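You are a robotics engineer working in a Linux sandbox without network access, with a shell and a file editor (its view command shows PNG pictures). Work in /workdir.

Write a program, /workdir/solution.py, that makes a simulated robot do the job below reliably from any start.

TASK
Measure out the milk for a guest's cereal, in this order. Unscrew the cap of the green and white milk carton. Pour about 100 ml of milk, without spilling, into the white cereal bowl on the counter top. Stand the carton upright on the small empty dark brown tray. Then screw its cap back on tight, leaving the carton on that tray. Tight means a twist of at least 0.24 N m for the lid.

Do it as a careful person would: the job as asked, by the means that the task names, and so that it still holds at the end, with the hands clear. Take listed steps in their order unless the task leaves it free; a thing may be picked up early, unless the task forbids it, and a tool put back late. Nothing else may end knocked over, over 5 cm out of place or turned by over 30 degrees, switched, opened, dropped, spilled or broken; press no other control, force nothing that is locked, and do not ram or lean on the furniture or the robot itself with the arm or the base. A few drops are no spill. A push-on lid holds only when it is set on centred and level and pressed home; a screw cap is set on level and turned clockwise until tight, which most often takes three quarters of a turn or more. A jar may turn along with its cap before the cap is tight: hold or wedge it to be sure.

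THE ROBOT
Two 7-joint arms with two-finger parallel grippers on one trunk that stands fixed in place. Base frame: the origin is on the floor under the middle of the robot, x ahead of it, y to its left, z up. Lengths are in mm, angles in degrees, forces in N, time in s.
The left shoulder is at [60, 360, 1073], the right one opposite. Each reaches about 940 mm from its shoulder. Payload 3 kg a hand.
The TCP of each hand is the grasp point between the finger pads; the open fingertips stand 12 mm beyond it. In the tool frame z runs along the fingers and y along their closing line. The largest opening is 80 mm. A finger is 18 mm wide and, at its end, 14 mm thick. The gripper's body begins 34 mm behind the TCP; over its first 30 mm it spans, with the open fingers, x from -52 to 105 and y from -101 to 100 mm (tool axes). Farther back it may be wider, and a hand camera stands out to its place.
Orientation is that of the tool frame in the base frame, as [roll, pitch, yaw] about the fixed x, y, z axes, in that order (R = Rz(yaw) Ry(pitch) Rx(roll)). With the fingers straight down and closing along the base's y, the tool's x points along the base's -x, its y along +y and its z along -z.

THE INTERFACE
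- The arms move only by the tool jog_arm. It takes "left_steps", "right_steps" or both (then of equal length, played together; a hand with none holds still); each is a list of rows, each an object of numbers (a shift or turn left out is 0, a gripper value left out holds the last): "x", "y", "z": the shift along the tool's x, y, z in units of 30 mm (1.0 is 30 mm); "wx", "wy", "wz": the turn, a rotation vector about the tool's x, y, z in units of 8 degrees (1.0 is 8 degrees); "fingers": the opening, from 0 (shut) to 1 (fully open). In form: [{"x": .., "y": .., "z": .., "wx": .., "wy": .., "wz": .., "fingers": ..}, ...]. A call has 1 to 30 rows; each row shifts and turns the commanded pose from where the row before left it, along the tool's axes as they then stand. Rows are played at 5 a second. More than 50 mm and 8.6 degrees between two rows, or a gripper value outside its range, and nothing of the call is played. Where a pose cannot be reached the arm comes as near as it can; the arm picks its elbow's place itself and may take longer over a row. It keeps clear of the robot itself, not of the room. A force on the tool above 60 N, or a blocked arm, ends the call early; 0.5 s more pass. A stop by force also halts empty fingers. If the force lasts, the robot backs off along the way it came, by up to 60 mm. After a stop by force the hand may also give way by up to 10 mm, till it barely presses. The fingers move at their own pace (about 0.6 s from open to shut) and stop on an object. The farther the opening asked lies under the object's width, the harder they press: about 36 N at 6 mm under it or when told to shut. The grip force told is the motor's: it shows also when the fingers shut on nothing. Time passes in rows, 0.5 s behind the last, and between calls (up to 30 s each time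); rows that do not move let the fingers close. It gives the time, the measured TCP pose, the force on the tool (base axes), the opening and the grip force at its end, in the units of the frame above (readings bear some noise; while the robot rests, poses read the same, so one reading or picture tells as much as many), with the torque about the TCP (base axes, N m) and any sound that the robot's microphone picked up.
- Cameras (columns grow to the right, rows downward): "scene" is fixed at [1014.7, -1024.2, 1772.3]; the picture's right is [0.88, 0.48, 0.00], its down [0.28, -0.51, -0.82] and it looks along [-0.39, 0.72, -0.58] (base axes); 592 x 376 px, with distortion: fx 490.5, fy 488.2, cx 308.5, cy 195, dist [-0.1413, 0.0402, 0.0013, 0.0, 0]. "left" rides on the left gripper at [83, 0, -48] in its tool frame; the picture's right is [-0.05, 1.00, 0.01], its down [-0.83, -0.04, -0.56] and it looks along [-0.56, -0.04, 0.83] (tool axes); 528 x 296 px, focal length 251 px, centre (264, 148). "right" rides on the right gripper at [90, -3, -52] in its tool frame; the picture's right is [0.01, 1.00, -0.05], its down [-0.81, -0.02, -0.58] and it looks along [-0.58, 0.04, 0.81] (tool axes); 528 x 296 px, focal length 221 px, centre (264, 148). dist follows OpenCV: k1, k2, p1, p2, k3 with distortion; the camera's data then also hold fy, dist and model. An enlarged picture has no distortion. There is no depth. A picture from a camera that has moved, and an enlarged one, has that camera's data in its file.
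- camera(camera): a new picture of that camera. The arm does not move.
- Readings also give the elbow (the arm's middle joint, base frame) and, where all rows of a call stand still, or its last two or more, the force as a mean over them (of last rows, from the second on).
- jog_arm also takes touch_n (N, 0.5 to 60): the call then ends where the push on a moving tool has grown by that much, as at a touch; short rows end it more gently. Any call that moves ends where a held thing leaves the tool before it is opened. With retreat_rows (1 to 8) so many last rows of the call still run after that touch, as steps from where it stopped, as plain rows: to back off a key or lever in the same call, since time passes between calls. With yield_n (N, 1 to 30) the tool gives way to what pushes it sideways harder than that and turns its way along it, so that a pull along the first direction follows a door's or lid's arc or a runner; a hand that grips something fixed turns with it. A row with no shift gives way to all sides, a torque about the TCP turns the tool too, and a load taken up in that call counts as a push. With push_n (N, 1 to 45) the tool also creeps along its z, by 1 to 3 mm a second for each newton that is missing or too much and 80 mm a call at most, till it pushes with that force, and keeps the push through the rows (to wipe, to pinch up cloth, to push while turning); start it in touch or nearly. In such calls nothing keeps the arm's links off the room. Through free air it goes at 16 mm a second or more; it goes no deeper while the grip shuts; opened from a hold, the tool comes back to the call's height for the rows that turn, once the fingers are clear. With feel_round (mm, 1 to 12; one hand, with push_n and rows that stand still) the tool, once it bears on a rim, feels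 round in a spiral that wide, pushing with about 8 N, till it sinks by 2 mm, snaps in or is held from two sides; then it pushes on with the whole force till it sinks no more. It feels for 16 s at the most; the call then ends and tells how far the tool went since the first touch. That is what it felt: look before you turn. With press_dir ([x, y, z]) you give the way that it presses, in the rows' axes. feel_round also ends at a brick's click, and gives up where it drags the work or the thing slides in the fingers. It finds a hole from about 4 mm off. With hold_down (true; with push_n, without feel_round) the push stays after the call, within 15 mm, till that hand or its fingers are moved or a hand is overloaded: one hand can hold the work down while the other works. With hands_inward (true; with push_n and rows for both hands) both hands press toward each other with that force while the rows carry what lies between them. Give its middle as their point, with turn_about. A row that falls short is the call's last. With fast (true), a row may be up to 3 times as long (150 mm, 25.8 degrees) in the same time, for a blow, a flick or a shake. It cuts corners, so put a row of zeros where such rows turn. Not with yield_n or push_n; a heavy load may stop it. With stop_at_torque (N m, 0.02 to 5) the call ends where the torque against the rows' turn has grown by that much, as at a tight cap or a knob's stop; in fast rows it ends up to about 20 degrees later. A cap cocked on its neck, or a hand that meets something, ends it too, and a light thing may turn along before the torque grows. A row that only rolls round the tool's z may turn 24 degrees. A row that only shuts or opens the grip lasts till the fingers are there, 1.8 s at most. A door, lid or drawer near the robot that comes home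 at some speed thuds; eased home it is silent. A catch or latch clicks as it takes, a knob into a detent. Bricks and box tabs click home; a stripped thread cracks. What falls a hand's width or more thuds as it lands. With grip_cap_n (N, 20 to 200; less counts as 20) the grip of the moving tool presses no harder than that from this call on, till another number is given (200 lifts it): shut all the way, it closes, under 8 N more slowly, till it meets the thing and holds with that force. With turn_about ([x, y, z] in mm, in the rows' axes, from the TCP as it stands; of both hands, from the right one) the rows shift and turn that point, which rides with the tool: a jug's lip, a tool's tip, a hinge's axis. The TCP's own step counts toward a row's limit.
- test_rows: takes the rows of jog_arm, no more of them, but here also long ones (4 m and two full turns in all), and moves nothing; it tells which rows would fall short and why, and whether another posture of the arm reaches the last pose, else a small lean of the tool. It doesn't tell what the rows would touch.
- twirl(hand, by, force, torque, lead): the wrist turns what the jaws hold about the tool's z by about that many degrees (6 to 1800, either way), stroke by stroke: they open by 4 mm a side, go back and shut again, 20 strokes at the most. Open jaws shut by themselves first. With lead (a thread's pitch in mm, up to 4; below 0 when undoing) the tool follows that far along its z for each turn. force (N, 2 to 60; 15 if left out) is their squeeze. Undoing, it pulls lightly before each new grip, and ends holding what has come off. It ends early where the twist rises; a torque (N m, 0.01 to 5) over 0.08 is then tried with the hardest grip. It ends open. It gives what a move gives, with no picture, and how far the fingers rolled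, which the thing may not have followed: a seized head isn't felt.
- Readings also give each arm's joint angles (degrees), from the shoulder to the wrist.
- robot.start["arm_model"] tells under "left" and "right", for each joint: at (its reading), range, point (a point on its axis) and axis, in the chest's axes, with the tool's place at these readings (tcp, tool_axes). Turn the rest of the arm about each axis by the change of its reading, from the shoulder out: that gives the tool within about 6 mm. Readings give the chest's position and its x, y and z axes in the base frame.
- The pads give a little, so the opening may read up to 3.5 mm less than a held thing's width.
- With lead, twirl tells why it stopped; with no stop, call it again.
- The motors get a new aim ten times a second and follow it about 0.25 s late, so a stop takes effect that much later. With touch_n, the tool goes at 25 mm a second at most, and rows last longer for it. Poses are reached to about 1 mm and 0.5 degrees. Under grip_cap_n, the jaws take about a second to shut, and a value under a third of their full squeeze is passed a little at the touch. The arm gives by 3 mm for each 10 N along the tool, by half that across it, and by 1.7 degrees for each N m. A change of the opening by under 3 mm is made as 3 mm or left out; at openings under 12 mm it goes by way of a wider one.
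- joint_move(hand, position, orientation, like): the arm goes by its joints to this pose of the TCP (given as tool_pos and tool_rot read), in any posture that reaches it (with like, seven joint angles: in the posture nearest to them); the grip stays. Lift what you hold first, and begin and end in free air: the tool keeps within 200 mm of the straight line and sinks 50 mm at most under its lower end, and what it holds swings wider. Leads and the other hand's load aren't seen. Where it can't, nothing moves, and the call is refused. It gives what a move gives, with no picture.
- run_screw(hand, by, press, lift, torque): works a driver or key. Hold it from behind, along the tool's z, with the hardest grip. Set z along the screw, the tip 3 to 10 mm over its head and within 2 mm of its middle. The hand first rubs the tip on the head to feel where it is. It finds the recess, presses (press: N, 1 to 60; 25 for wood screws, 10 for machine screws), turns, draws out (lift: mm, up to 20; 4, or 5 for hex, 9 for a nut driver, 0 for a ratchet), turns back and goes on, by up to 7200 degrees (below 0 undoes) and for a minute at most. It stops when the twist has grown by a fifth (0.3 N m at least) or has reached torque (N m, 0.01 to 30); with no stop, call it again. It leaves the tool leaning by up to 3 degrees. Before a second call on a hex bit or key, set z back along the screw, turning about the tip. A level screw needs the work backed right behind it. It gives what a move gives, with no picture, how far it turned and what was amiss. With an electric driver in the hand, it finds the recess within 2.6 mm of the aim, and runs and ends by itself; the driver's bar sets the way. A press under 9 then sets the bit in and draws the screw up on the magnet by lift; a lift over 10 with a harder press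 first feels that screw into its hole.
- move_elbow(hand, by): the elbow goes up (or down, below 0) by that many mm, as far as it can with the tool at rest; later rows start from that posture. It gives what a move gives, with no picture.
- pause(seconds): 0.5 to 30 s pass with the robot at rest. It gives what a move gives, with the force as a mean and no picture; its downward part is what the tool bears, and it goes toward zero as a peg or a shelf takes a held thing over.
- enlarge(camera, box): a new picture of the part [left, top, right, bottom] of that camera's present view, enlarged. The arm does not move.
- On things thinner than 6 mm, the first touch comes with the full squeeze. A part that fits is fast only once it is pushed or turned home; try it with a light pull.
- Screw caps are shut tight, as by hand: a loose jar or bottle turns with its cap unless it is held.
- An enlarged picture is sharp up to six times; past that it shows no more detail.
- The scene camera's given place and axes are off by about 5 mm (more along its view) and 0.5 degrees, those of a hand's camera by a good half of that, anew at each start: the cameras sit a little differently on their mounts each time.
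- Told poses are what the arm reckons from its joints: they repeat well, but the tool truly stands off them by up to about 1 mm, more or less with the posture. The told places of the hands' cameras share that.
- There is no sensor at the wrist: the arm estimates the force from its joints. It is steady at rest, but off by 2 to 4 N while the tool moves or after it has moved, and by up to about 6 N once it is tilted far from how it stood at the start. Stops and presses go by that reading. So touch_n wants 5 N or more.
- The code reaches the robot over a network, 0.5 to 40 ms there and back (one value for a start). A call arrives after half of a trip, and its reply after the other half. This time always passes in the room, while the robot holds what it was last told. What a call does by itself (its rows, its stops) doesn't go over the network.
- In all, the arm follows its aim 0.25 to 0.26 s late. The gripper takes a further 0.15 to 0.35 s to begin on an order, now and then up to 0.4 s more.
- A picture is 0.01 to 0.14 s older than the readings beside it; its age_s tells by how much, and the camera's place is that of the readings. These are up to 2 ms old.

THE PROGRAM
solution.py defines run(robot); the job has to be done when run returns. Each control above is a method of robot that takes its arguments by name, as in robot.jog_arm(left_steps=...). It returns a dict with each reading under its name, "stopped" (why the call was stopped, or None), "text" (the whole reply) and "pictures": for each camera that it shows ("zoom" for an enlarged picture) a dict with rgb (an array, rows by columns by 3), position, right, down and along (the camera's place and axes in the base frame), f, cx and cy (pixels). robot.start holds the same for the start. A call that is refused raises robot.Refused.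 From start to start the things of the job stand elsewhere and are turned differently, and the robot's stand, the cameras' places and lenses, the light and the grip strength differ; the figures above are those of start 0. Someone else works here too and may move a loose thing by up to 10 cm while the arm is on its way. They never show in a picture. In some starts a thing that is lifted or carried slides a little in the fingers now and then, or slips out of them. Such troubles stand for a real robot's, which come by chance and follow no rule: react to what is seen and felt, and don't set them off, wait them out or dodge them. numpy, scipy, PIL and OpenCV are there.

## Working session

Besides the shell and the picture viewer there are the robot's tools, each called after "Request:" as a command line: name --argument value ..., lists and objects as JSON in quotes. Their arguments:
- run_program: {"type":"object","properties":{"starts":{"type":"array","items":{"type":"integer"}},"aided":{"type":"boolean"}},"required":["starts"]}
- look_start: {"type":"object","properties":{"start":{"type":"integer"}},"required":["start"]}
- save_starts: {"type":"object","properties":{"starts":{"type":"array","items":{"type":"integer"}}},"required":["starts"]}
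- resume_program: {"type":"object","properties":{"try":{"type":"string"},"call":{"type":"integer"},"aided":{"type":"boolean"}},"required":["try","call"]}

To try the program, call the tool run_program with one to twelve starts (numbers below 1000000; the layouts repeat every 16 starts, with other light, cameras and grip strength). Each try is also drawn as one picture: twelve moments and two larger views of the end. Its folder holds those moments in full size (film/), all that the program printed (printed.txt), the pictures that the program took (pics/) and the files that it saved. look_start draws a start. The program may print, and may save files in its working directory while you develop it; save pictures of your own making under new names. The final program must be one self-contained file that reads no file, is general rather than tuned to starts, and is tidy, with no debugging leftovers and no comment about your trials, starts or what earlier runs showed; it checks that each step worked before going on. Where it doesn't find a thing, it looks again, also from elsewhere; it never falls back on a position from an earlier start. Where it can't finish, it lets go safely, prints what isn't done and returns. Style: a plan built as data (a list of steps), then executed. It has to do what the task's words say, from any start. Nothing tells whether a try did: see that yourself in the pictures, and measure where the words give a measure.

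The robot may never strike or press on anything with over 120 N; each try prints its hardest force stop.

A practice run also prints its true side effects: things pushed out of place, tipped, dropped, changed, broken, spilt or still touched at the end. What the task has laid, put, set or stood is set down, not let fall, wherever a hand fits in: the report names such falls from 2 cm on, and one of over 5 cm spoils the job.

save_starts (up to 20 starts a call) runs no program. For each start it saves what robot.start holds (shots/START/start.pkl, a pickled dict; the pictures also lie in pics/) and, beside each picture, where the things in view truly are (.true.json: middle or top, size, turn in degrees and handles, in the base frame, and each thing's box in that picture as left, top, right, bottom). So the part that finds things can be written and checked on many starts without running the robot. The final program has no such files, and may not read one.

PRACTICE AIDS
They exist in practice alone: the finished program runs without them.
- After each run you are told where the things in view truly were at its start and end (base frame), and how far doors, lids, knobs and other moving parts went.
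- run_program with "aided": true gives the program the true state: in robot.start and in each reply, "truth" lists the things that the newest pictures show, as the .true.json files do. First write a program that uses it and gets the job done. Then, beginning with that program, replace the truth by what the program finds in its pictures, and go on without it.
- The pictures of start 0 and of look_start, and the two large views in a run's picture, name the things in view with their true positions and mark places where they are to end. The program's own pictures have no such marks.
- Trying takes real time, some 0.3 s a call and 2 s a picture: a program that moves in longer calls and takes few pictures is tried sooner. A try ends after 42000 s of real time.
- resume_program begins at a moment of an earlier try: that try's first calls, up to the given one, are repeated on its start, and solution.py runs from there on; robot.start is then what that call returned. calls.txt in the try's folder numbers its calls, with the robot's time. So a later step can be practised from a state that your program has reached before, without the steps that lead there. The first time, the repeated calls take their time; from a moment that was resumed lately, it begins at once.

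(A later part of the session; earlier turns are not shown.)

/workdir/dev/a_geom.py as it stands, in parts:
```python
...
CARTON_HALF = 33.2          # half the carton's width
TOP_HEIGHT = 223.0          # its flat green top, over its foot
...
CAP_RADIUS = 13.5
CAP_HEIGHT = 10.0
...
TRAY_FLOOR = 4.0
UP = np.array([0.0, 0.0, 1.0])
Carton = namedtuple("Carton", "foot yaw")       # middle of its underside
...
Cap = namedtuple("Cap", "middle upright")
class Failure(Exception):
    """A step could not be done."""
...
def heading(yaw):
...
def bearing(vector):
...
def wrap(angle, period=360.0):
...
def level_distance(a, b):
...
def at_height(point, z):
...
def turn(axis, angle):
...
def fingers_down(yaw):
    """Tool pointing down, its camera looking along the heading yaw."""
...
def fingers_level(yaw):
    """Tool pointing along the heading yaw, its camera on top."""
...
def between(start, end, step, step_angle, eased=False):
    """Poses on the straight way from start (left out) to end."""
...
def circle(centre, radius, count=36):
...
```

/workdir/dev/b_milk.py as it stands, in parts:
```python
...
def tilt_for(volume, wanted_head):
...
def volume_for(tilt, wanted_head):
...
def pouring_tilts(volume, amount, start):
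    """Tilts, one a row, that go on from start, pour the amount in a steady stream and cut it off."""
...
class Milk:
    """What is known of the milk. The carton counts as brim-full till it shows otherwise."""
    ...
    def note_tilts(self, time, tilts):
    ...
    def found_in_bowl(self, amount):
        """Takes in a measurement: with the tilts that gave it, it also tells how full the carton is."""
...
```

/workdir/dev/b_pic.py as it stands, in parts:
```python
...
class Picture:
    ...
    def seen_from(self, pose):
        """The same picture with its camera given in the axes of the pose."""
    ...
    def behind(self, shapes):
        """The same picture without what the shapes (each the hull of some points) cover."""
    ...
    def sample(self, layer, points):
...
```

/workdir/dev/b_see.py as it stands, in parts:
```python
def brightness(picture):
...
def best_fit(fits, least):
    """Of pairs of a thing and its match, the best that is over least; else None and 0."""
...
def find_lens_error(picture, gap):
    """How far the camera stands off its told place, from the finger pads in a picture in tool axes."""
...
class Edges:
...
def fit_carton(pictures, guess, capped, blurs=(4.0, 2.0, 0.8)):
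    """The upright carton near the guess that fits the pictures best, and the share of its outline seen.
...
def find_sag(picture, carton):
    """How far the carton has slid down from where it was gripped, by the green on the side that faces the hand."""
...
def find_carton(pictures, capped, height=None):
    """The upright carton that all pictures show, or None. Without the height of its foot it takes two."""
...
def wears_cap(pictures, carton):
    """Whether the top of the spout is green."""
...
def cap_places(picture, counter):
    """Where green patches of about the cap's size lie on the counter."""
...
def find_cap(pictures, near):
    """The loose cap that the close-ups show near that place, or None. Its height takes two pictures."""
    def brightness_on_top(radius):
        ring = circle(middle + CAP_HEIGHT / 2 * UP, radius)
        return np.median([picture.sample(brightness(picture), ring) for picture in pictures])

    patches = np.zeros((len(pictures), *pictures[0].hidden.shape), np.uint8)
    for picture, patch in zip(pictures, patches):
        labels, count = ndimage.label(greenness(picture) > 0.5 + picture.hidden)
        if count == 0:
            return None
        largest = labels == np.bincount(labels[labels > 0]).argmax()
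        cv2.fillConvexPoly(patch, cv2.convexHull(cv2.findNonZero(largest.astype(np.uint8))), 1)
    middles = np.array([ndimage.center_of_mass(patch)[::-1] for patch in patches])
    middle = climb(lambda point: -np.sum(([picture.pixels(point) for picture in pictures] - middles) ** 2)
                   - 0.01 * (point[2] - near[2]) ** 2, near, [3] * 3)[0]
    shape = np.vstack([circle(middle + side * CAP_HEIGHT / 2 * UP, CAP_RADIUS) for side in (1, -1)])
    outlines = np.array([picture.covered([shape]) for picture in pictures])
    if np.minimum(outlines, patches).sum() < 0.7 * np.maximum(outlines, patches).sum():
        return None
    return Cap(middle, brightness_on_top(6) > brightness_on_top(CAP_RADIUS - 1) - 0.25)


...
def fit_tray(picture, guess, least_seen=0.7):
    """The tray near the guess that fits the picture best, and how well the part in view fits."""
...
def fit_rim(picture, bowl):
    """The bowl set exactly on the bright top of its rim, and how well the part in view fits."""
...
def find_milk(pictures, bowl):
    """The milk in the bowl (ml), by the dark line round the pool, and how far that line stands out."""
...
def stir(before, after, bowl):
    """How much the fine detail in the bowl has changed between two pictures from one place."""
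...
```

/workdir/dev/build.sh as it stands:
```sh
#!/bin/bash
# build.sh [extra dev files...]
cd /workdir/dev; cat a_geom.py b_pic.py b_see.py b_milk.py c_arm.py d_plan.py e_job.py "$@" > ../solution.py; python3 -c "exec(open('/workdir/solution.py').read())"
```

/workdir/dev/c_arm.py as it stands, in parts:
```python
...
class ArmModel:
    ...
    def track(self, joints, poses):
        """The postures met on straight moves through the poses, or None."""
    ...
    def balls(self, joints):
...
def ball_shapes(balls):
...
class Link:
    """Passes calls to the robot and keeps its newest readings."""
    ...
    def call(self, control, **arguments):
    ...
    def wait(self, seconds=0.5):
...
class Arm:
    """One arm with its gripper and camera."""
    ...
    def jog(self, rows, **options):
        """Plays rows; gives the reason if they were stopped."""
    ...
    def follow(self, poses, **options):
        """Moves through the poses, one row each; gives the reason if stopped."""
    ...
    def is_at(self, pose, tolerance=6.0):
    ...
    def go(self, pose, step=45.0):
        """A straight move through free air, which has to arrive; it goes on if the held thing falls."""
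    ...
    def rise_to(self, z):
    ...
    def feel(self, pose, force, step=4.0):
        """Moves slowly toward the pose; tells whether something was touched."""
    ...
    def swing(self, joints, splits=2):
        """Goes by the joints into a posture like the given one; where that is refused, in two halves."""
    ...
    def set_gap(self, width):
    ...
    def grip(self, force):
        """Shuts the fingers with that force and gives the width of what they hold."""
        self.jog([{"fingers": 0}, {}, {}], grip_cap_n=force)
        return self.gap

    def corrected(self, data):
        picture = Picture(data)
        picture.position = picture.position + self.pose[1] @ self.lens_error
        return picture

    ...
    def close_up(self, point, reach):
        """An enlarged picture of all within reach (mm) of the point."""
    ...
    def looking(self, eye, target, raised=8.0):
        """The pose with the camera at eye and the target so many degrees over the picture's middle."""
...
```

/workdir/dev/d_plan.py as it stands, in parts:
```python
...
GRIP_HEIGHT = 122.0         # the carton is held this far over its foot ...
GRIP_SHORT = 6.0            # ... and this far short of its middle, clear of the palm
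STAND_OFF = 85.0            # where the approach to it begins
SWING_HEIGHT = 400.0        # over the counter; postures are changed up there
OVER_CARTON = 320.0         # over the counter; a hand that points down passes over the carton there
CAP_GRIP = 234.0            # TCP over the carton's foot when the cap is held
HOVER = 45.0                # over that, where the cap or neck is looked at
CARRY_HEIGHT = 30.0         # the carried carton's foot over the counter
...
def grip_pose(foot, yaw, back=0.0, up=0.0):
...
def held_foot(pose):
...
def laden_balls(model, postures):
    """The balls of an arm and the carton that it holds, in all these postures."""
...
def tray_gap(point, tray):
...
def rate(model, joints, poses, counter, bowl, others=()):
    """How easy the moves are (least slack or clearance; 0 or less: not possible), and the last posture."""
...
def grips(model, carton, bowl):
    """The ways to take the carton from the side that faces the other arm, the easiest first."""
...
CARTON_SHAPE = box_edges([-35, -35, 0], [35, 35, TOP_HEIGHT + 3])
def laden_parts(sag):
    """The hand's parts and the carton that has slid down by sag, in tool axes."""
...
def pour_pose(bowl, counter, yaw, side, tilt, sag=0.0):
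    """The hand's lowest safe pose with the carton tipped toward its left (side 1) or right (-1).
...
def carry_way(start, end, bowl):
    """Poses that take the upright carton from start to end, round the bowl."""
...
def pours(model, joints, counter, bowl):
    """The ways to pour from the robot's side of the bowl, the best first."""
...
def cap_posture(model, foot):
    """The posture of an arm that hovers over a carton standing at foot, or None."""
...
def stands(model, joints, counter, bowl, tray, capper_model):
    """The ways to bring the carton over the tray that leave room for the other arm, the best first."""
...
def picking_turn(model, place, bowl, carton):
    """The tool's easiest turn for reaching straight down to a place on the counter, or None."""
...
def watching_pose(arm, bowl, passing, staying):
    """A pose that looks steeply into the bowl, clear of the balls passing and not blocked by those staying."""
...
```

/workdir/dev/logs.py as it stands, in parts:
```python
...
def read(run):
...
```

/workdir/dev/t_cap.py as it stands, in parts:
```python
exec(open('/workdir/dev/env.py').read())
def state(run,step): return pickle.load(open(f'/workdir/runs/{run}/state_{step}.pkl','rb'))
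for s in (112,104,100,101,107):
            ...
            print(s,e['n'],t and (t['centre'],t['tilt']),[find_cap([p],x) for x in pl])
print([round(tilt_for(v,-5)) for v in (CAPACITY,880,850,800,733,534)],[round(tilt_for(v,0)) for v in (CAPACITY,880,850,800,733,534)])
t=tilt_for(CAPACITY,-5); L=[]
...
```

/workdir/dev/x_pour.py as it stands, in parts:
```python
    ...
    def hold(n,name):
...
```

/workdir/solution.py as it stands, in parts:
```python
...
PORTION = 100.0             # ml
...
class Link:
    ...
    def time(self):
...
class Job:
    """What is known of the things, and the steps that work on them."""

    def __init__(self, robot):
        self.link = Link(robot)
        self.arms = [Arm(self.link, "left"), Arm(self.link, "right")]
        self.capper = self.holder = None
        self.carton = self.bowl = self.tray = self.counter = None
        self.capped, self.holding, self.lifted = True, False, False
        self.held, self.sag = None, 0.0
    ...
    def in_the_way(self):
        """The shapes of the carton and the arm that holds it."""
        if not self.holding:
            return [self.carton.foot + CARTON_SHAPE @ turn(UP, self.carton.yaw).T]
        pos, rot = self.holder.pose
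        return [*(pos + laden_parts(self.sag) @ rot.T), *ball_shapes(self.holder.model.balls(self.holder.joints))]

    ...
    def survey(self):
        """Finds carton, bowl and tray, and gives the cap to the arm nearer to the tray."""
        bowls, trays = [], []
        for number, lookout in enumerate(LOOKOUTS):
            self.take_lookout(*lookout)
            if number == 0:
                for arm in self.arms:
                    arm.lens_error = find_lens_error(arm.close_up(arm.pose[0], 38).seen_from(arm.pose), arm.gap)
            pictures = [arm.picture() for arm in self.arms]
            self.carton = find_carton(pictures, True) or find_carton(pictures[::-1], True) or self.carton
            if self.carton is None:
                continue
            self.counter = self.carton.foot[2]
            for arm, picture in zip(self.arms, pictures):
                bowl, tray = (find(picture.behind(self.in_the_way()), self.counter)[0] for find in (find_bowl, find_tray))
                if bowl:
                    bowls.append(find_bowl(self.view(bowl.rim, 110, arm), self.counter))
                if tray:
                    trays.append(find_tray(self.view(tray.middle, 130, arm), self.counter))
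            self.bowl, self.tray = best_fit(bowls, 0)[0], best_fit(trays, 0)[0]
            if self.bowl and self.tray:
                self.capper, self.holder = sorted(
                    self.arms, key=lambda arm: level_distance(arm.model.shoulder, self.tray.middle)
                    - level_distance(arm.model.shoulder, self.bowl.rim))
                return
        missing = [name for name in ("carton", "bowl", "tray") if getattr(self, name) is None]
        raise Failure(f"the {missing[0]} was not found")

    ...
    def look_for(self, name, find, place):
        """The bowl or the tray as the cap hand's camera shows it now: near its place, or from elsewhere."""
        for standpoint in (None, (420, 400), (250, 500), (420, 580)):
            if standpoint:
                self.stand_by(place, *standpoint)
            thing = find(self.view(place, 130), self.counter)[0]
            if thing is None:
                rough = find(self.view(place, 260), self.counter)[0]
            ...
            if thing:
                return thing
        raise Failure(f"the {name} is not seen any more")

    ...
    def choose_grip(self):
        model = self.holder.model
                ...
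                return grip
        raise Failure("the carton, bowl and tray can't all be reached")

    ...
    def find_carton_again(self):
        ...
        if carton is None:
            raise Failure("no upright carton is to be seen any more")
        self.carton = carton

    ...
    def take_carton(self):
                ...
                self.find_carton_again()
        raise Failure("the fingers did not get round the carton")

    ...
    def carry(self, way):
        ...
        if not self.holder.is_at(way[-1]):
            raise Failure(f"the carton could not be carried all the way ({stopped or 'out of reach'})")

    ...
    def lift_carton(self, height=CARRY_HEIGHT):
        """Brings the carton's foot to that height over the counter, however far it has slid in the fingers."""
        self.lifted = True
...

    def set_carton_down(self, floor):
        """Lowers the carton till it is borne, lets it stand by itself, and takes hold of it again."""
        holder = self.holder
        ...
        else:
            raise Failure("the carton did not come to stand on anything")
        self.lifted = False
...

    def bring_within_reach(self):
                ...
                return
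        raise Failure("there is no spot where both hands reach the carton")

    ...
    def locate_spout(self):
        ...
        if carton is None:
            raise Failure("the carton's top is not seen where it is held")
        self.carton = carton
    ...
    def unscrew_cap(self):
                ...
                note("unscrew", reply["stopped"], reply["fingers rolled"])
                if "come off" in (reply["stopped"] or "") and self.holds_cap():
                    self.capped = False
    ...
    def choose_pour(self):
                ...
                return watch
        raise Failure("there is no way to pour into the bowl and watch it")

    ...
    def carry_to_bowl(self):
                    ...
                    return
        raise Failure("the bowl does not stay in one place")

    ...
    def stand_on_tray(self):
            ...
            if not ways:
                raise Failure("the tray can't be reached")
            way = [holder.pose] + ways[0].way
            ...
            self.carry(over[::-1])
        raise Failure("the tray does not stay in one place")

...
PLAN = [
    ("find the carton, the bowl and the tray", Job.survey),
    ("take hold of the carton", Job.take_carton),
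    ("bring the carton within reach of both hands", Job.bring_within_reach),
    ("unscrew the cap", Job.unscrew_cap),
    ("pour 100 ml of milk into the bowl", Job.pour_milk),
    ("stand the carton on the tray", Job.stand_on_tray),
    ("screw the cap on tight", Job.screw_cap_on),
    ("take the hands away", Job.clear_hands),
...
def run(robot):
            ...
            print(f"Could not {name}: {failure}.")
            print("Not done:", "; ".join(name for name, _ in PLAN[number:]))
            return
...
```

```bash
cd /workdir && python3 - <<'E'
p='dev/b_see.py'; s=open(p).read()
s=s.replace('''    def brightness_on_top(radius):
        ring = circle(middle + CAP_HEIGHT / 2 * UP, radius)
        return np.median([picture.sample(brightness(picture), ring) for picture in pictures])
''','''    def green_on_top(radius):
        ring = circle(middle + CAP_HEIGHT / 2 * UP, radius)
        return np.median([picture.sample(picture.rgb @ [-0.5, 1, -0.5], ring) for picture in pictures])
''').replace('''    return Cap(middle, brightness_on_top(6) > brightness_on_top(CAP_RADIUS - 1) - 0.25)''','''    return Cap(middle, upright=green_on_top(6) > 0.75 * green_on_top(CAP_RADIUS - 1.5))''')
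open(p,'w').write(s)
E
sed 's/upright=green_on_top(6) > 0.75 \* green_on_top(CAP_RADIUS - 1.5)/upright=np.array([green_on_top(r) for r in (3,6,9,11,12,12.5,13)])/' dev/b_see.py > /tmp/b_see_t.py
python3 - <<'E'
src=open('/workdir/dev/t_cap.py').read().split('print([round')[0]
exec(src.replace("def state","exec(open('/tmp/b_see_t.py').read())\ndef state"))
E
cat > dev/e_job.py <<'E'

# --------------------------------------------------------------------------
# The job. One hand, the holder, has the carton; the other, the capper, has the cap and watches.
# --------------------------------------------------------------------------

ATTEMPTS = 6
CARTON_FORCE = 20.0         # N; a hard grip would crush the carton
CAP_FORCE = 30.0
NO_FORCE_LIMIT = 200.0
CAP_OPENING = 44.0
THREAD_PITCH = 3.0
TIGHT_TORQUE = 0.45         # N m; well over the 0.24 asked for, as the twist is only estimated
LEAST_TURN = 200.0          # a cap that binds sooner than that sits cocked

# Where the pair of cameras stands to look over the counter, and where it aims.
LOOKOUTS = np.array([[[380, 0, 1450], [640, 0, 880]], [[350, 80, 1430], [580, 300, 880]],
                     [[350, -80, 1430], [580, -300, 880]], [[470, 0, 1440], [760, 0, 880]]], float)


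def holds_cap(arm):
    return abs(arm.gap - 2 * CAP_RADIUS) < 4


class Job:
    """What is known of the things, and the steps that work on them."""

    def __init__(self, robot):
        self.link = Link(robot)
        self.arms = [Arm(self.link, "left"), Arm(self.link, "right")]
        self.capper = self.holder = None
        self.counter = self.bowl = self.tray = None
        self.carton = None      # where it stands, or last stood
        self.held = None        # the carton as gripped, seen from the hand
        self.sag = 0.0          # how far it has slid down since
        self.gripped = self.lifted = self.tightened = False
        self.capped = True
        self.pour, self.milk = None, Milk()

    # ---- checks

    def knows_places(self):
        return self.holder is not None

    def holds_carton(self):
        return self.gripped and abs(self.holder.gap - 2 * CARTON_HALF + 2) < 7

    def cap_in_reach(self):
        return cap_posture(self.capper.model, self.carton.foot) is not None

    def is_open(self):
        return not self.capped

    def has_poured(self):
        return self.milk.in_bowl > PORTION - LEEWAY

    def is_on_tray(self):
        return not self.lifted and level_distance(self.carton.foot, self.tray.middle) < 15

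    def is_tight(self):
        return self.capped and self.tightened

    def is_finished(self):
        return not self.gripped and self.capped and tray_gap(self.carton.foot, self.tray) == 0

    # ---- looking

    @property
    def top(self):
        return self.carton.foot + TOP_HEIGHT * UP

    def in_the_way(self):
        """The shapes of the carton and the arm that holds it."""
        if not self.gripped:
            return [self.carton.foot + CARTON_SHAPE @ turn(UP, self.carton.yaw).T]
        pos, rot = self.holder.pose
        return [*(pos + laden_parts(self.sag) @ rot.T), *ball_shapes(self.holder.model.balls(self.holder.joints))]

    def view(self, place, reach, arm=None):
        """A close-up, by default from the capper, without what the carton and its arm cover."""
        return (arm or self.capper).close_up(place, reach).behind(self.in_the_way())

    def take_lookout(self, eye, aim):
        poses = {arm: arm.looking(eye + 170 * heading(90 * arm.side), aim + 60 * heading(90 * arm.side), 5)
                 for arm in self.arms}
        for arm in sorted(self.arms, key=lambda arm: arm.side * (arm.pose[0][1] - poses[arm][0][1])):
            arm.follow(between(arm.pose, poses[arm], 45, 8))

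    def survey(self):
        """Finds carton, bowl and tray, and gives the cap to the arm nearer to the tray."""
        bowls, trays = [], []
        for number, lookout in enumerate(LOOKOUTS):
            self.take_lookout(*lookout)
            if number == 0:
                for arm in self.arms:
                    arm.lens_error = find_lens_error(arm.close_up(arm.pose[0], 38).seen_from(arm.pose), arm.gap)
            pictures = [arm.picture() for arm in self.arms]
            self.carton = find_carton(pictures, True) or find_carton(pictures[::-1], True) or self.carton
            if self.carton is None:
                continue
            self.counter = self.carton.foot[2]
            for arm, picture in zip(self.arms, pictures):
                for fits, find, reach in ((bowls, find_bowl, 110), (trays, find_tray, 130)):
                    rough = find(picture.behind(self.in_the_way()), self.counter)[0]
                    if rough:
                        fits.append(find(self.view(rough[0], reach, arm), self.counter))
            self.bowl, self.tray = best_fit(bowls, 0)[0], best_fit(trays, 0)[0]
            if self.bowl and self.tray:
                self.capper, self.holder = sorted(
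                    self.arms, key=lambda arm: level_distance(arm.model.shoulder, self.tray.middle)
                    - level_distance(arm.model.shoulder, self.bowl.rim))
                return
        missing = [name for name in ("carton", "bowl", "tray") if getattr(self, name) is None]
        raise Failure(f"the {missing[0]} was not found")

    def stand_by(self, target, aside=330.0, ahead=540.0):
        """Takes the capper up to its own side, looking at the target."""
        capper = self.capper
        out = np.clip(capper.side * target[1] + aside, min(aside, 330), 560)
        capper.rise_to(self.counter + OVER_CARTON + 30)
        capper.go(capper.looking(np.array([ahead, capper.side * out, self.counter + 560]), target, 10))

    def look_for(self, name, find, place):
        """The bowl or the tray as the capper's camera shows it now: near its place, or from elsewhere."""
        for standpoint in (None, (420, 400), (250, 500), (420, 620)):
            if standpoint:
                self.stand_by(place, *standpoint)
            thing = find(self.view(place, 130), self.counter)[0]
            if thing is None or level_distance(thing[0], place) > 15:
                rough = find(self.view(place, 260), self.counter)[0] or thing
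                thing = rough and find(self.view(rough[0], 130), self.counter)[0]
            if thing:
                return thing
        raise Failure(f"the {name} is not seen any more")

    def see_carton(self, arm):
        """The carton as this arm's camera shows it now (or None), and the picture."""
        picture = arm.close_up(self.top, 70)
        carton, match = fit_carton([picture], self.carton, self.capped)
        if match < 0.75:
            picture = arm.close_up(self.top, 180)
            carton = find_carton([picture], self.capped, self.carton.foot[2])
        return carton, picture

    def has_moved(self, carton):
        return level_distance(carton.foot, self.carton.foot) > 12 or abs(wrap(carton.yaw - self.carton.yaw, 90)) > 10

    def find_carton_again(self):
        self.park()
        for lookout in LOOKOUTS:
            self.take_lookout(*lookout)
            pictures = [arm.picture() for arm in self.arms]
            carton = find_carton(pictures, self.capped) or find_carton(pictures[::-1], self.capped)
            if carton:
                self.carton, self.capped = carton, wears_cap(pictures, carton)
                return
        raise Failure("no upright carton is to be seen any more")

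    # ---- taking, carrying and leaving the carton

    def choose_grip(self):
        model = self.holder.model
        for grip in grips(model, self.carton, self.bowl):
            if self.has_poured():
                return grip
            ways = pours(model, grip.holding, self.counter, self.bowl)
            if ways and stands(model, ways[0].holding, self.counter, self.bowl, self.tray, self.capper.model):
                return grip
        raise Failure("the carton, bowl and tray can't all be reached")

    def take_carton(self):
        """Grips the standing carton, unless it is held; both cameras watch on the way that it stays where it is."""
        if self.gripped:
            return
        holder, grip = self.holder, self.choose_grip()
        self.stand_by(self.top, 420, 400)
        if holder.gap < 78:
            holder.set_gap(80)
        holder.swing(grip.posture)
        pictures = []
        for up in (190, 110):
            holder.go(grip_pose(self.carton.foot, grip.yaw, STAND_OFF, up))
            carton, picture = self.see_carton(holder)
            if carton is None or self.has_moved(carton):
                raise Failure("the carton does not stay in one place")
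            pictures.append(picture)
        self.carton = fit_carton(pictures, carton, self.capped)[0]
        yaw = grip.yaw + wrap(self.carton.yaw - grip.yaw, 90)
        for back, up in ((STAND_OFF, 20), (55, 0), (0, 0)):
            pose = grip_pose(self.carton.foot, yaw, back, up)
            holder.feel(pose, 9, step=5)
            carton = self.see_carton(self.capper)[0]
            if not holder.is_at(pose) or (carton and self.has_moved(carton)):
                holder.feel(grip_pose(self.carton.foot, yaw, STAND_OFF, up), 15, step=5)
                raise Failure("the fingers did not get round the carton")
        self.shut_on_carton()

    def shut_on_carton(self):
        quarter_turns = round((self.carton.yaw - bearing(self.holder.pose[1][:, 2])) / 90)
        self.held = Carton(np.array([GRIP_SHORT, 0, -GRIP_HEIGHT]), 90.0 * quarter_turns)
        self.gripped, self.sag = True, 0.0
        self.holder.grip(CARTON_FORCE)
        self.check_hold()

    def check_hold(self):
        if not self.holds_carton():
            pose = self.holder.pose
            self.carton = Carton(at_height(held_foot(pose), self.counter), bearing(pose[1][:, 2]) + self.held.yaw)
            self.lifted = False
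            raise Failure("the carton is not between the fingers")

    def carry(self, way):
        stopped = self.holder.follow(way)
        if stopped:
            self.link.wait()
        self.check_hold()
        if not self.holder.is_at(way[-1]):
            raise Failure(f"the carton could not be carried all the way ({stopped or 'out of reach'})")

    def see_sag(self):
        pos, rot = self.holder.pose
        self.sag = find_sag(self.holder.picture().seen_from((pos, rot @ fingers_level(0).T)), self.held)

    def lift_carton(self, height=CARRY_HEIGHT):
        """Brings the carton's foot to that height over the counter, however far it has slid in the fingers."""
        for _ in range(ATTEMPTS):
            self.see_sag()
            if self.sag > 45 and level_distance(held_foot(self.holder.pose), self.carton.foot) < 10:
                self.set_carton_down(self.carton.foot[2])
            self.lifted = True
            (pos, rot), z = self.holder.pose, self.counter + GRIP_HEIGHT + self.sag + height
            if pos[2] > z - 4:
                return
            self.carry(between((pos, rot), (at_height(pos, z), rot), 12, 5, eased=True))
        raise Failure("the carton keeps sliding through the fingers")

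    def set_carton_down(self, floor):
        """Lowers the carton till it is borne, lets it stand by itself, and takes hold of it again."""
        holder = self.holder
        pos, rot = holder.pose
        for _ in range(ATTEMPTS):
            height = holder.pose[0][2]
            touched = holder.feel((at_height(pos, floor + GRIP_HEIGHT - 14), rot), 6, step=1.5)
            self.check_hold()
            if touched and height - holder.pose[0][2] < 0.6:
                break
        else:
            raise Failure("the carton did not come to stand on anything")
        self.lifted = False
        holder.set_gap(80)
        holder.go((at_height(holder.pose[0], floor + GRIP_HEIGHT), rot), step=8)
        self.carton = Carton(held_foot(holder.pose), bearing(rot[:, 2]) + self.held.yaw)
        self.shut_on_carton()

    def move_carton(self, foot, yaw):
        """Stands the held carton at foot, with the hand pointing along yaw."""
        self.lift_carton()
        pos, rot = grip_pose(foot, yaw)
        self.carry(carry_way(self.holder.pose, (at_height(pos, self.holder.pose[0][2]), rot), self.bowl))
        self.set_carton_down(foot[2])

    def put_back(self):
        """Stands a lifted carton where it last stood."""
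        if self.lifted:
            if self.tilt > 5:
                self.tip_gently(0)
            self.stand_by(self.carton.foot)
            self.move_carton(self.carton.foot, self.carton.yaw - self.held.yaw)

    def bring_within_reach(self):
        """Moves the carton to a free spot nearer to the capper."""
        self.take_carton()
        holder, model = self.holder, self.capper.model
        inward, yaw = bearing(model.shoulder - self.carton.foot), bearing(holder.pose[1][:, 2])
        for distance, slant in itertools.product(range(20, 220, 20), (0, 20, -20, 40, -40, 60)):
            shift = distance * heading(inward + self.capper.side * slant)
            foot = self.carton.foot + shift
            if (tray_gap(foot, self.tray) > 55 and level_distance(foot, self.bowl.rim) > 140
                    and cap_posture(model, foot - 0.15 * shift) is not None
                    and rate(holder.model, holder.joints, [grip_pose(foot, yaw)], self.counter, self.bowl)[0] > 5):
                self.move_carton(foot, yaw)
                return
        raise Failure("there is no spot where both hands reach the carton")

    def leave_carton(self):
        holder = self.holder
        self.put_back()
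        if self.gripped:
            holder.set_gap(80)
            self.gripped = False
            self.stand_by(self.top)
            holder.shift(-STAND_OFF * holder.pose[1][:, 2], step=15)
            holder.go((holder.pose[0] + 60 * UP, fingers_level(bearing(holder.pose[1][:, 2]))))

    def park(self):
        """Leaves the carton and takes both hands up to their own sides, fingers down."""
        self.leave_carton()
        for arm in (self.capper, self.holder):
            pose = np.array([420, 400 * arm.side, self.counter + SWING_HEIGHT + 50]), fingers_down(0)
            if not arm.is_at(pose):
                arm.rise_to(self.counter + SWING_HEIGHT)
                arm.swing(arm.model.track(arm.model.rest, [pose])[-1])

    # ---- the cap

    def locate_spout(self):
        """Looks at the carton's top from two sides; ends hovering over it."""
        capper, foot, pictures = self.capper, self.carton.foot, []
        outward = bearing(foot - capper.model.shoulder)
        if level_distance(capper.pose[0], foot) > 20:
            capper.go((foot + (CAP_GRIP + 2 * HOVER) * UP - 40 * heading(outward), fingers_down(outward - 45)))
        for slant in (-45, 45):
            capper.go((foot + (CAP_GRIP + HOVER) * UP, fingers_down(outward + slant)))
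            pictures.append(capper.close_up(self.top, 60))
        carton = find_carton(pictures, self.capped, foot[2])
        if carton is None:
            raise Failure("the carton's top is not seen where it is held")
        self.carton, self.capped = carton, wears_cap(pictures, carton)

    def over_spout(self, up):
        return self.carton.foot + (CAP_GRIP + up) * UP, fingers_down(bearing(-self.capper.pose[1][:, 0]))

    def rise_from_spout(self):
        self.capper.go(self.over_spout(HOVER), step=8)
        self.capped = wears_cap([self.capper.close_up(self.top, 60)], self.carton)

    def unscrew_cap(self):
        capper, stopped = self.capper, ""
        self.take_carton()
        capper.set_gap(CAP_OPENING)
        self.locate_spout()
        capper.go(self.over_spout(18), step=15)
        capper.feel(self.over_spout(0), 9)
        if self.capped and capper.is_at(self.over_spout(0), 2.5):
            stopped = capper.twirl(-1080, force=CAP_FORCE, lead=-THREAD_PITCH / 3)[0]
        if "come off" in stopped:
            self.capped = False
        else:
            capper.set_gap(CAP_OPENING)
        self.rise_from_spout()

    def screw_cap_on(self):
        """Sets the cap on the neck and turns it tight; one that sits there wrongly is taken off first."""
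        capper = self.capper
        if self.capped:
            self.unscrew_cap()
        if not (self.capped or holds_cap(capper)):
            self.fetch_cap()
        self.take_carton()
        self.locate_spout()
        capper.go(self.over_spout(17), step=10)
        if holds_cap(capper):
            capper.jog([{}] * 12, push_n=8, feel_round=5)
            stopped, turned = capper.twirl(900, force=CAP_FORCE, lead=THREAD_PITCH, torque=TIGHT_TORQUE)
            self.tightened = "torque asked for" in stopped and turned > LEAST_TURN
        self.rise_from_spout()

    # ---- a cap that has slipped from the fingers

    def search_cap(self):
        self.park()
        for eye, aim in LOOKOUTS:
            self.take_lookout(eye, aim)
            for arm in self.arms:
                for place in cap_places(self.view(aim, 200, arm), self.counter):
                    cap = find_cap([self.view(place, 40, arm)], place)
                    if cap:
                        self.park()
                        return cap
        raise Failure("the cap has slipped from the fingers and is not to be found")

    def pick_cap(self, arm, cap, rot):
        """Picks the cap up from above. Gives it as it lay, seen from near by."""
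        arm.set_gap(CAP_OPENING)
        arm.go((cap.middle + OVER_CARTON * UP, rot))
        pictures = []
        for up in (150, 35):
            arm.go((cap.middle + up * UP, rot))
            pictures.append(self.view(cap.middle, 40, arm))
            cap = find_cap(pictures, cap.middle)
            if cap is None:
                raise Failure("the cap is not where it lay")
        arm.go((cap.middle + 28 * UP, rot))
        arm.feel((cap.middle + 6 * UP, rot), 8)
        arm.grip(NO_FORCE_LIMIT)
        arm.rise_to(self.counter + SWING_HEIGHT)
        return cap

    def lay_cap_down(self, arm):
        """Lays the held cap on a free spot of the counter that both hands reach."""
        start, end = (at_height(point, self.counter) for point in (self.tray.middle, self.bowl.rim))
        for part in sorted(np.linspace(0, 1, 21), key=lambda part: abs(part - 0.5)):
            place = start + part * (end - start)
            turns = {other: picking_turn(other.model, place, self.bowl, self.carton) for other in self.arms}
            if tray_gap(place, self.tray) > 30 and all(rot is not None for rot in turns.values()):
                for up in (OVER_CARTON, 40):
                    arm.go((place + up * UP, turns[arm]))
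                arm.feel((place, turns[arm]), 6, step=2)
                arm.set_gap(CAP_OPENING)
                arm.rise_to(self.counter + SWING_HEIGHT)
                return
        raise Failure("there is no free spot for the cap")

    def pass_cap(self):
        """Passes the cap from the holder to the capper, which turns it over."""
        def facing(arm, back):
            rot = fingers_level(-90 * arm.side) @ turn(UP, 90 * arm.side if arm is holder else 0)
            return np.array([520, 0, self.counter + SWING_HEIGHT]) - back * rot[:, 2], rot

        capper, holder = self.capper, self.holder
        capper.set_gap(CAP_OPENING)
        for arm, back in ((holder, 100), (capper, 100), (holder, 0), (capper, 45)):
            arm.go(facing(arm, back))
        capper.feel(facing(capper, 9), 9)
        capper.grip(NO_FORCE_LIMIT)
        if holds_cap(capper):
            holder.set_gap(CAP_OPENING)
        capper.go(facing(capper, 100), step=15)

    def fetch_cap(self):
        """Gets the cap back into the capper: straight from the counter, or upside down by way of the holder."""
        for _ in range(3):
            if holds_cap(self.holder):
                self.lay_cap_down(self.holder)
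            cap = self.search_cap()
            for arm in (self.capper, self.holder) if cap.upright else (self.holder, self.capper):
                rot = picking_turn(arm.model, cap.middle, self.bowl, self.carton)
                if rot is not None:
                    break
            else:
                raise Failure("the cap has slipped from the fingers and lies where neither hand gets at it")
            cap = self.pick_cap(arm, cap, rot)
            if holds_cap(arm) and cap.upright != (arm is self.capper):
                self.lay_cap_down(arm)
            elif holds_cap(self.holder):
                self.pass_cap()
            self.park()
            if holds_cap(self.capper):
                return
        raise Failure("the cap could not be picked up")

    # ---- pouring

    @property
    def tilt(self):
        return math.degrees(math.acos(min(self.holder.pose[1][2, 0], 1)))

    def tipped(self, tilts):
        return [pour_pose(self.bowl, self.counter, self.pour.yaw, self.pour.side, tilt, self.sag) for tilt in tilts]

    def tip(self, tilts):
        """Takes the carton through the tilts, one a row."""
        self.milk.note_tilts(self.link.time, tilts)
        self.carry(self.tipped(tilts))

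    def tip_gently(self, tilt):
        rows = 3 + round(abs(tilt - self.tilt) / 5)
        self.tip(self.tilt + (tilt - self.tilt) * (1 - np.cos(np.linspace(0, np.pi, rows + 1)[1:])) / 2)

    def choose_pour(self):
        """Sets the way to pour and gives the pose from which the capper can watch it."""
        model, joints = self.holder.model, self.holder.joints
        for self.pour in pours(model, joints, self.counter, self.bowl):
            postures = model.track(joints, self.pour.way[::-3][::-1] + self.tipped((25, 50, 65, 80)))
            if postures:
                passing = laden_balls(model, postures)
                watch = watching_pose(self.capper, self.bowl, np.vstack([passing, passing + [0, 0, 30, 0]]),
                                      laden_balls(model, postures[-2:]))
                if watch:
                    return watch
        raise Failure("there is no way to pour into the bowl and watch it")

    def see_bowl(self):
        """A close-up of the bowl's place, and the bowl if it is there (else None)."""
        picture = self.view(self.bowl.rim + 8 * UP, 82)
        bowl, match = fit_rim(picture, self.bowl)
        return picture, (bowl if match > 0.28 and level_distance(bowl.rim, self.bowl.rim) < 12 else None)

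    def watch_bowl(self):
        picture, bowl = self.see_bowl()
        if bowl is None:
            raise Failure("the bowl does not stay in one place")
        return picture

    def carry_to_bowl(self):
        holder, capper = self.holder, self.capper
        if level_distance(capper.pose[0], self.carton.foot) < 20:
            capper.shift(50 * UP + 45 * heading(bearing(capper.model.shoulder - capper.pose[0])))
        for _ in range(ATTEMPTS):
            watch = self.choose_pour()
            capper.go(watch)
            planned, self.bowl = self.bowl, self.look_for("bowl", find_bowl, self.bowl.rim)
            if level_distance(planned.rim, self.bowl.rim) < 15:
                capper.go(watch)
                self.lift_carton()
                self.carry(carry_way(holder.pose, self.tipped([0])[0], self.bowl))
                bowl = self.see_bowl()[1]
                if bowl:
                    self.bowl = bowl
                    return
        raise Failure("the bowl does not stay in one place")

    def find_brink(self):
        """Tips the carton on step by step till the first milk shows in the bowl, which tells how full it is."""
        tilt, before, calm = self.tilt, self.watch_bowl(), [0.015]
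        while tilt < 98:
            if len(calm) % 3 == 0:
                self.see_sag()
            tilt = min(tilt + 7, tilt_for(volume_for(tilt, 0), SEARCH_HEAD))
            self.tip([tilt])
            picture = self.watch_bowl()
            change = stir(before, picture, self.bowl)
            if change > max(0.05, 2.2 * np.median(calm)):
                self.milk.in_carton = volume_for(tilt, FIRST_HEAD)
                return
            before, calm = picture, calm + [change]
        raise Failure("no milk comes out of the carton")

    def measure_milk(self, first, expected):
        """Reads the level in the bowl; if that is unclear, goes by whether the bowl has changed since first."""
        pictures = []
        while len(pictures) < 7:
            self.link.wait()
            pictures.append(self.watch_bowl())
            amount, clarity = find_milk(pictures[-3:], self.bowl)
            if len(pictures) > 1 and clarity > 0.15:
                break
        else:
            amount = expected if stir(first, pictures[-1], self.bowl) > 0.035 else self.milk.in_bowl
        self.milk.found_in_bowl(amount)

    def pour_milk(self):
        """Pours in parts, measuring the bowl after each."""
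        milk = self.milk
        self.take_carton()
        self.carry_to_bowl()
        first = self.watch_bowl()
        if max(milk.tilts) > 0:
            self.measure_milk(first, milk.in_bowl)
        for _ in range(ATTEMPTS):
            if self.has_poured():
                break
            self.see_sag()
            self.tip_gently(tilt_for(milk.in_carton, -5))
            if milk.in_bowl < LEEWAY:
                self.find_brink()
            amount = min(PORTION - milk.in_bowl, MOST_AT_ONCE)
            self.tip(pouring_tilts(milk.in_carton, amount, self.tilt))
            self.measure_milk(first, milk.in_bowl + amount)
        self.see_sag()
        self.tip_gently(0)

    # ---- the tray

    def tray_is_there(self):
        tray, match = fit_tray(self.view(self.tray.middle, 130), self.tray, 0.2)
        return match > 0.6 and level_distance(tray.middle, self.tray.middle) < 8

    def cap_lies_by_tray(self):
        return not holds_cap(self.capper) and any(
            level_distance(place, self.tray.middle) < min(170, level_distance(place, self.carton.foot))
            for place in cap_places(self.view(self.tray.middle, 170), self.counter))

    def stand_on_tray(self):
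        holder = self.holder
        self.stand_by(self.tray.middle + 120 * UP)
        if self.cap_lies_by_tray():
            self.fetch_cap()
        self.take_carton()
        for _ in range(ATTEMPTS):
            self.stand_by(self.tray.middle + 120 * UP)
            self.tray = self.look_for("tray", find_tray, self.tray.middle)
            self.lift_carton()
            ways = stands(holder.model, holder.joints, self.counter, self.bowl, self.tray, self.capper.model)
            if not ways:
                raise Failure("the tray can't be reached")
            way = [holder.pose] + ways[0].way
            near = max(1, [tray_gap(held_foot(pose), self.tray) < 90 for pose in way].index(True))
            self.carry(way[:near])
            self.lift_carton(CARRY_HEIGHT + 8)
            over = [(at_height(pos, holder.pose[0][2]), rot) for pos, rot in way[near - 1:]]
            self.carry(over)
            if self.tray_is_there():
                self.set_carton_down(self.counter + TRAY_FLOOR)
                if self.tray_is_there():
                    return
                self.lift_carton(CARRY_HEIGHT + 8)
            self.carry([(at_height(pos, holder.pose[0][2]), rot) for pos, rot in over[::-1]])
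        raise Failure("the tray does not stay in one place")

    # ---- the end

    def clear_hands(self):
        self.leave_carton()
        carton, picture = self.see_carton(self.capper)
        if carton is None:
            raise Failure("no upright carton is to be seen any more")
        self.carton, self.capped = carton, wears_cap([picture], carton)

    def recover(self):
        """Gets back to a standing carton whose place is known."""
        if self.lifted:
            self.put_back()
        elif self.knows_places():
            self.find_carton_again()

    def give_up(self):
        """Sets down what the hands hold and takes them away."""
        with contextlib.suppress(Failure):
            if self.knows_places():
                self.park()
                for arm in filter(holds_cap, self.arms):
                    self.lay_cap_down(arm)


# --------------------------------------------------------------------------
# The plan
# --------------------------------------------------------------------------

Step = namedtuple("Step", "name do is_done")

PLAN = [
    Step("find the carton, the bowl and the tray", Job.survey, Job.knows_places),
    Step("take hold of the carton", Job.take_carton, Job.holds_carton),
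    Step("bring the carton within reach of both hands", Job.bring_within_reach, Job.cap_in_reach),
    Step("unscrew the cap", Job.unscrew_cap, Job.is_open),
    Step("pour 100 ml of milk into the bowl", Job.pour_milk, Job.has_poured),
    Step("stand the carton on the tray", Job.stand_on_tray, Job.is_on_tray),
    Step("screw the cap on tight", Job.screw_cap_on, Job.is_tight),
    Step("leave the carton, shut, on the tray", Job.clear_hands, Job.is_finished),
]


def perform(job, step):
    """Works at a step till its check holds; after a failure, gets back to a known state first."""
    trouble = None
    for _ in range(ATTEMPTS):
        try:
            if trouble:
                job.recover()
            if not step.is_done(job):
                step.do(job)
            if step.is_done(job):
                return
            trouble = None
        except Failure as failure:
            trouble = failure
    raise trouble or Failure("it did not work out in several attempts")


def run(robot):
    job = Job(robot)
    for number, step in enumerate(PLAN):
        try:
            perform(job, step)
        except Failure as failure:
            job.give_up()
            print(f"Could not {step.name}: {failure}.")
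            print("Not done:", "; ".join(rest.name for rest in PLAN[number:]))
            return
    print(f"Done, with about {job.milk.in_bowl:.0f} ml of milk in the bowl.")
E
python3 - <<'E'
p='/workdir/dev/c_arm.py'; s=open(p).read()
s=s.replace('''        """Shuts the fingers with that force and gives the width of what they hold."""
        self.jog([{"fingers": 0}, {}, {}], grip_cap_n=force)
        return self.gap
''','''        self.jog([{"fingers": 0}, {}, {}], grip_cap_n=force)

    def twirl(self, by, **options):
        """Turns what the fingers are round; gives why that stopped and how far they rolled."""
        reply = self.link.call("twirl", hand=self.name, by=by, **options)
        return reply["stopped"] or "", reply["fingers rolled"]
''')
open(p,'w').write(s)
E
```

```text
112 47 ([581.0, 83.0, 889.0], 180) [Cap(middle=array([583.2,  82.9, 890.1]), upright=array([ 6. ,  3.1,  4.7, 16.5, 19.8, 18.9, 14.9]))]
112 49 ([581.0, 83.0, 889.0], 180) [Cap(middle=array([580.8,  80.5, 890.6]), upright=array([13. ,  5.7, 10.9, 16.9, 32.2, 39. , 43.2]))]
112 61 ([577.0, 93.0, 889.0], 0) [Cap(middle=array([578.6,  93. , 890.2]), upright=array([40.9, 40.7, 39.8, 36.6, 27.6, 21.1, 15.5]))]
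112 63 ([577.0, 93.0, 889.0], 0) [Cap(middle=array([577.6,  93.2, 890.5]), upright=array([44.3, 43.7, 40.7, 35.8, 26.8, 26.2, 15.4]))]
112 99 None [Cap(middle=array([656.8, -10.6, 890.2]), upright=array([ 6.9,  5.8,  7.6, 17.3, 17.8, 17.3, 17. ]))]
104 48 ([642.0, 130.0, 885.0], 0) [Cap(middle=array([638.8, 131.3, 885.8]), upright=array([34.2, 34.1, 34. , 32.1, 24.1, 19.9, 14.8]))]
104 50 ([642.0, 130.0, 885.0], 0) [Cap(middle=array([641.4, 131.1, 885.9]), upright=array([26.6, 27.5, 27. , 27.3, 23.2, 19.9, 10.6]))]
100 47 None []
101 48 None [Cap(middle=array([806.2, 125.7, 879. ]), upright=array([ 3.9,  5.8,  5.9, 12.8, 17.4, 17.8, 17.8]))]
107 48 None []
```

```bash
cd /workdir && cat > dev/dbg.py <<'E'
import pickle, time as _time, traceback as _tb
_N=[0]; _T={}; _T0=_time.time()
_call=Link.call
def _logged(self, control, **kw):
    r=_call(self, control, **kw); _N[0]+=1
    for t in r.get('truth') or []: _T[t['name']]=t
    slim={k:v for k,v in self.readings.items() if k not in ('pictures','arm_model','text','truth')}
    with open('log.pkl','ab') as f: pickle.dump({'n':_N[0],'control':control,'kw':kw,'r':slim,'text':r['text'],'pic':next(iter(r['pictures'].values()),None),'truth':r.get('truth'),'tag':_T.get('tag'),'wall':_time.time()-_T0}, f)
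    heard=[l for l in r['text'].split('\n') if l.startswith('heard')]
    if r.get('stopped') or heard: note('   stop',control,r.get('stopped'),r.get('fingers rolled',''),*heard)
    return r
Link.call=_logged
def tag(t): _T['tag']=t
np.set_printoptions(precision=1,suppress=True,linewidth=200)
def _fmt(x):
    if isinstance(x,(float,np.floating)): return round(float(x),3)
    if isinstance(x,tuple): return '('+' '.join(str(_fmt(y)) for y in x)+')'
    return 'pic' if isinstance(x,Picture) else x
def note(*a):
    with open('notes.txt','a') as f: print(_N[0],*map(_fmt,a),file=f)
def _finit(self,*a): Exception.__init__(self,*a); note('FAILURE',*a,[f.name for f in _tb.extract_stack()[:-1] if not f.name.startswith(('_','<'))][-4:])
Failure.__init__=_finit
def _result(f):
    def _g(*a,**k):
        r=f(*a,**k); note('  ',f.__name__,r); return r
    return _g
for _n in ('find_milk','stir','find_sag','find_cap','cap_places','wears_cap','fit_rim','pouring_tilts'): globals()[_n]=_result(globals()[_n])
for _n in ('tray_is_there','look_for','see_carton'): setattr(Job,_n,_result(getattr(Job,_n)))
def _entry(f):
    def _g(self,*a,**k):
        old=_T.get('tag'); tag(f.__name__); note('>',f.__name__,self.link.time)
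        try: return f(self,*a,**k)
        finally: tag(old)
    return _g
for _n in ('recover','give_up','put_back','park','find_carton_again','fetch_cap','search_cap','pick_cap','lay_cap_down','pass_cap','find_brink','measure_milk','set_carton_down','locate_spout','carry_to_bowl'): setattr(Job,_n,_entry(getattr(Job,_n)))
_fib=Milk.found_in_bowl
def _found(self,a): b=self.in_carton; _fib(self,a); note('MILK',a,'carton',b,'->',self.in_carton)
Milk.found_in_bowl=_found
BEFORE={}
def _wrap(s):
    def _f(job):
        n=s.do.__name__; tag(n)
        if n in BEFORE: BEFORE.pop(n)(job)
        s.do(job); note('DONE',n,job.link.time,int(_time.time()-_T0),*([job.carton.foot,job.carton.yaw,job.bowl.rim,job.tray.middle] if job.tray else []))
        pickle.dump({**{k:(tuple(v) if isinstance(v,tuple) else v) for k,v in vars(job).items() if isinstance(v,(tuple,float,int,bool,np.ndarray))},'lens':{a.name:a.lens_error for a in job.arms},'tilts':job.milk.tilts},open(f'state_{n}.pkl','wb'))
    return s._replace(do=_f)
PLAN[:]=[_wrap(p) for p in PLAN]
E
python3 - <<'E'
import sys; sys.path.insert(0,'/workdir'); import os; os.chdir('/workdir'); import truths
ids={round(truths.start(s)['left_tool_pos'][0]*10)+round(truths.start(s)['left_tool_pos'][2]*10)*10000:s for s in range(16)}
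open('dev/x_ids.py','w').write(f"IDS={ids}\n"+'''def start_id(robot): p=robot.start['left_tool_pos']; return IDS.get(round(p[0]*10)+round(p[2]*10)*10000)
SCEN={}
_run=run
def run(robot):
    i=start_id(robot); note('START',i)
    for f in SCEN.get(i,()): f()
    _run(robot)
''')
print(len(ids))
E
cat > dev/x_dry.py <<'E'
def _dry_brink(self):
    before=self.watch_bowl()
    for t in (30,37,43,48):
        self.tip([t]); pic=self.watch_bowl(); stir(before,pic,self.bowl); before=pic
    if 'tipped' in BEFORE: BEFORE.pop('tipped')(self)
def _dry_measure(self,first,expected): self.milk.in_bowl=100 if expected>0 else 0
def dry():
    global pouring_tilts
    Job.find_brink=_dry_brink; Job.measure_milk=_dry_measure; pouring_tilts=lambda v,a,s:[s-4,s-8]
def once(name,before=None,after=None,skip=0,when=lambda job:True):
    f=getattr(Job,name); n=[0]
    def _g(self,*a,**k):
        hit=False
        if when(self): hit=n[0]==skip; n[0]+=1
        if hit and before: note('HOOK before',name); before(self)
        r=f(self,*a,**k)
        if hit and after: note('HOOK after',name); r=after(self,r) or r
        return r
    setattr(Job,name,_g)
def spout_off(d,axis=0):
    def after(self,r): self.carton=self.carton._replace(foot=self.carton.foot+d*self.capper.pose[1][:,axis])
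    return lambda: once('locate_spout',after=after,when=lambda j:j.has_poured())
def drop(self): self.capper.set_gap(CAP_OPENING); self.link.wait(1.5); self.capper.set_gap(0)
def drop_at(where,flip=False):
    def f(self):
        c=self.capper; p=at_height(where(self),self.counter); yaw=bearing(p-c.model.shoulder); home=c.pose
        c.rise_to(self.counter+330); c.go((p+330*UP,fingers_down(yaw))); c.go((p+20*UP,fingers_down(yaw))); drop(self); c.rise_to(self.counter+350)
    return f
def at(step,f): return lambda: BEFORE.__setitem__(step,f)
def move(name,by):
    def f(self,r=None):
        t=r or getattr(self,name); t=t._replace(**{t._fields[0]:t[0]+np.array([*by,0.])}); setattr(self,name,t); return t
    return f
def fail(self,r=None): raise Failure('forced')
E
cat > dev/x_s1.py <<'E'
SCEN={0:[dry],1:[dry,spout_off(3)],2:[dry,spout_off(5.5)],3:[dry],9:[dry],10:[dry],
 5:[dry,at('stand_on_tray',drop_at(lambda j:j.tray.middle+[20,10,0]))],
 6:[dry,at('stand_on_tray',drop)],
 7:[dry,at('take_carton',move('carton',(50,-60)))],
 8:[dry,at('pour_milk',move('bowl',(-50,60))),lambda:once('see_bowl',before=move('bowl',(30,-40)))],
 11:[dry,at('stand_on_tray',move('tray',(60,-60))),lambda:once('look_for',after=move('tray',(40,40)),when=lambda j:j.has_poured())],
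 12:[dry,at('tipped',fail),lambda:once('locate_spout',after=fail,when=lambda j:j.has_poured())]}
E
dev/build.sh dbg.py x_ids.py x_dry.py x_s1.py; python3 -m pyflakes solution.py 2>/dev/null | head; wc -l solution.py
```

```text
16
1826 solution.py
```

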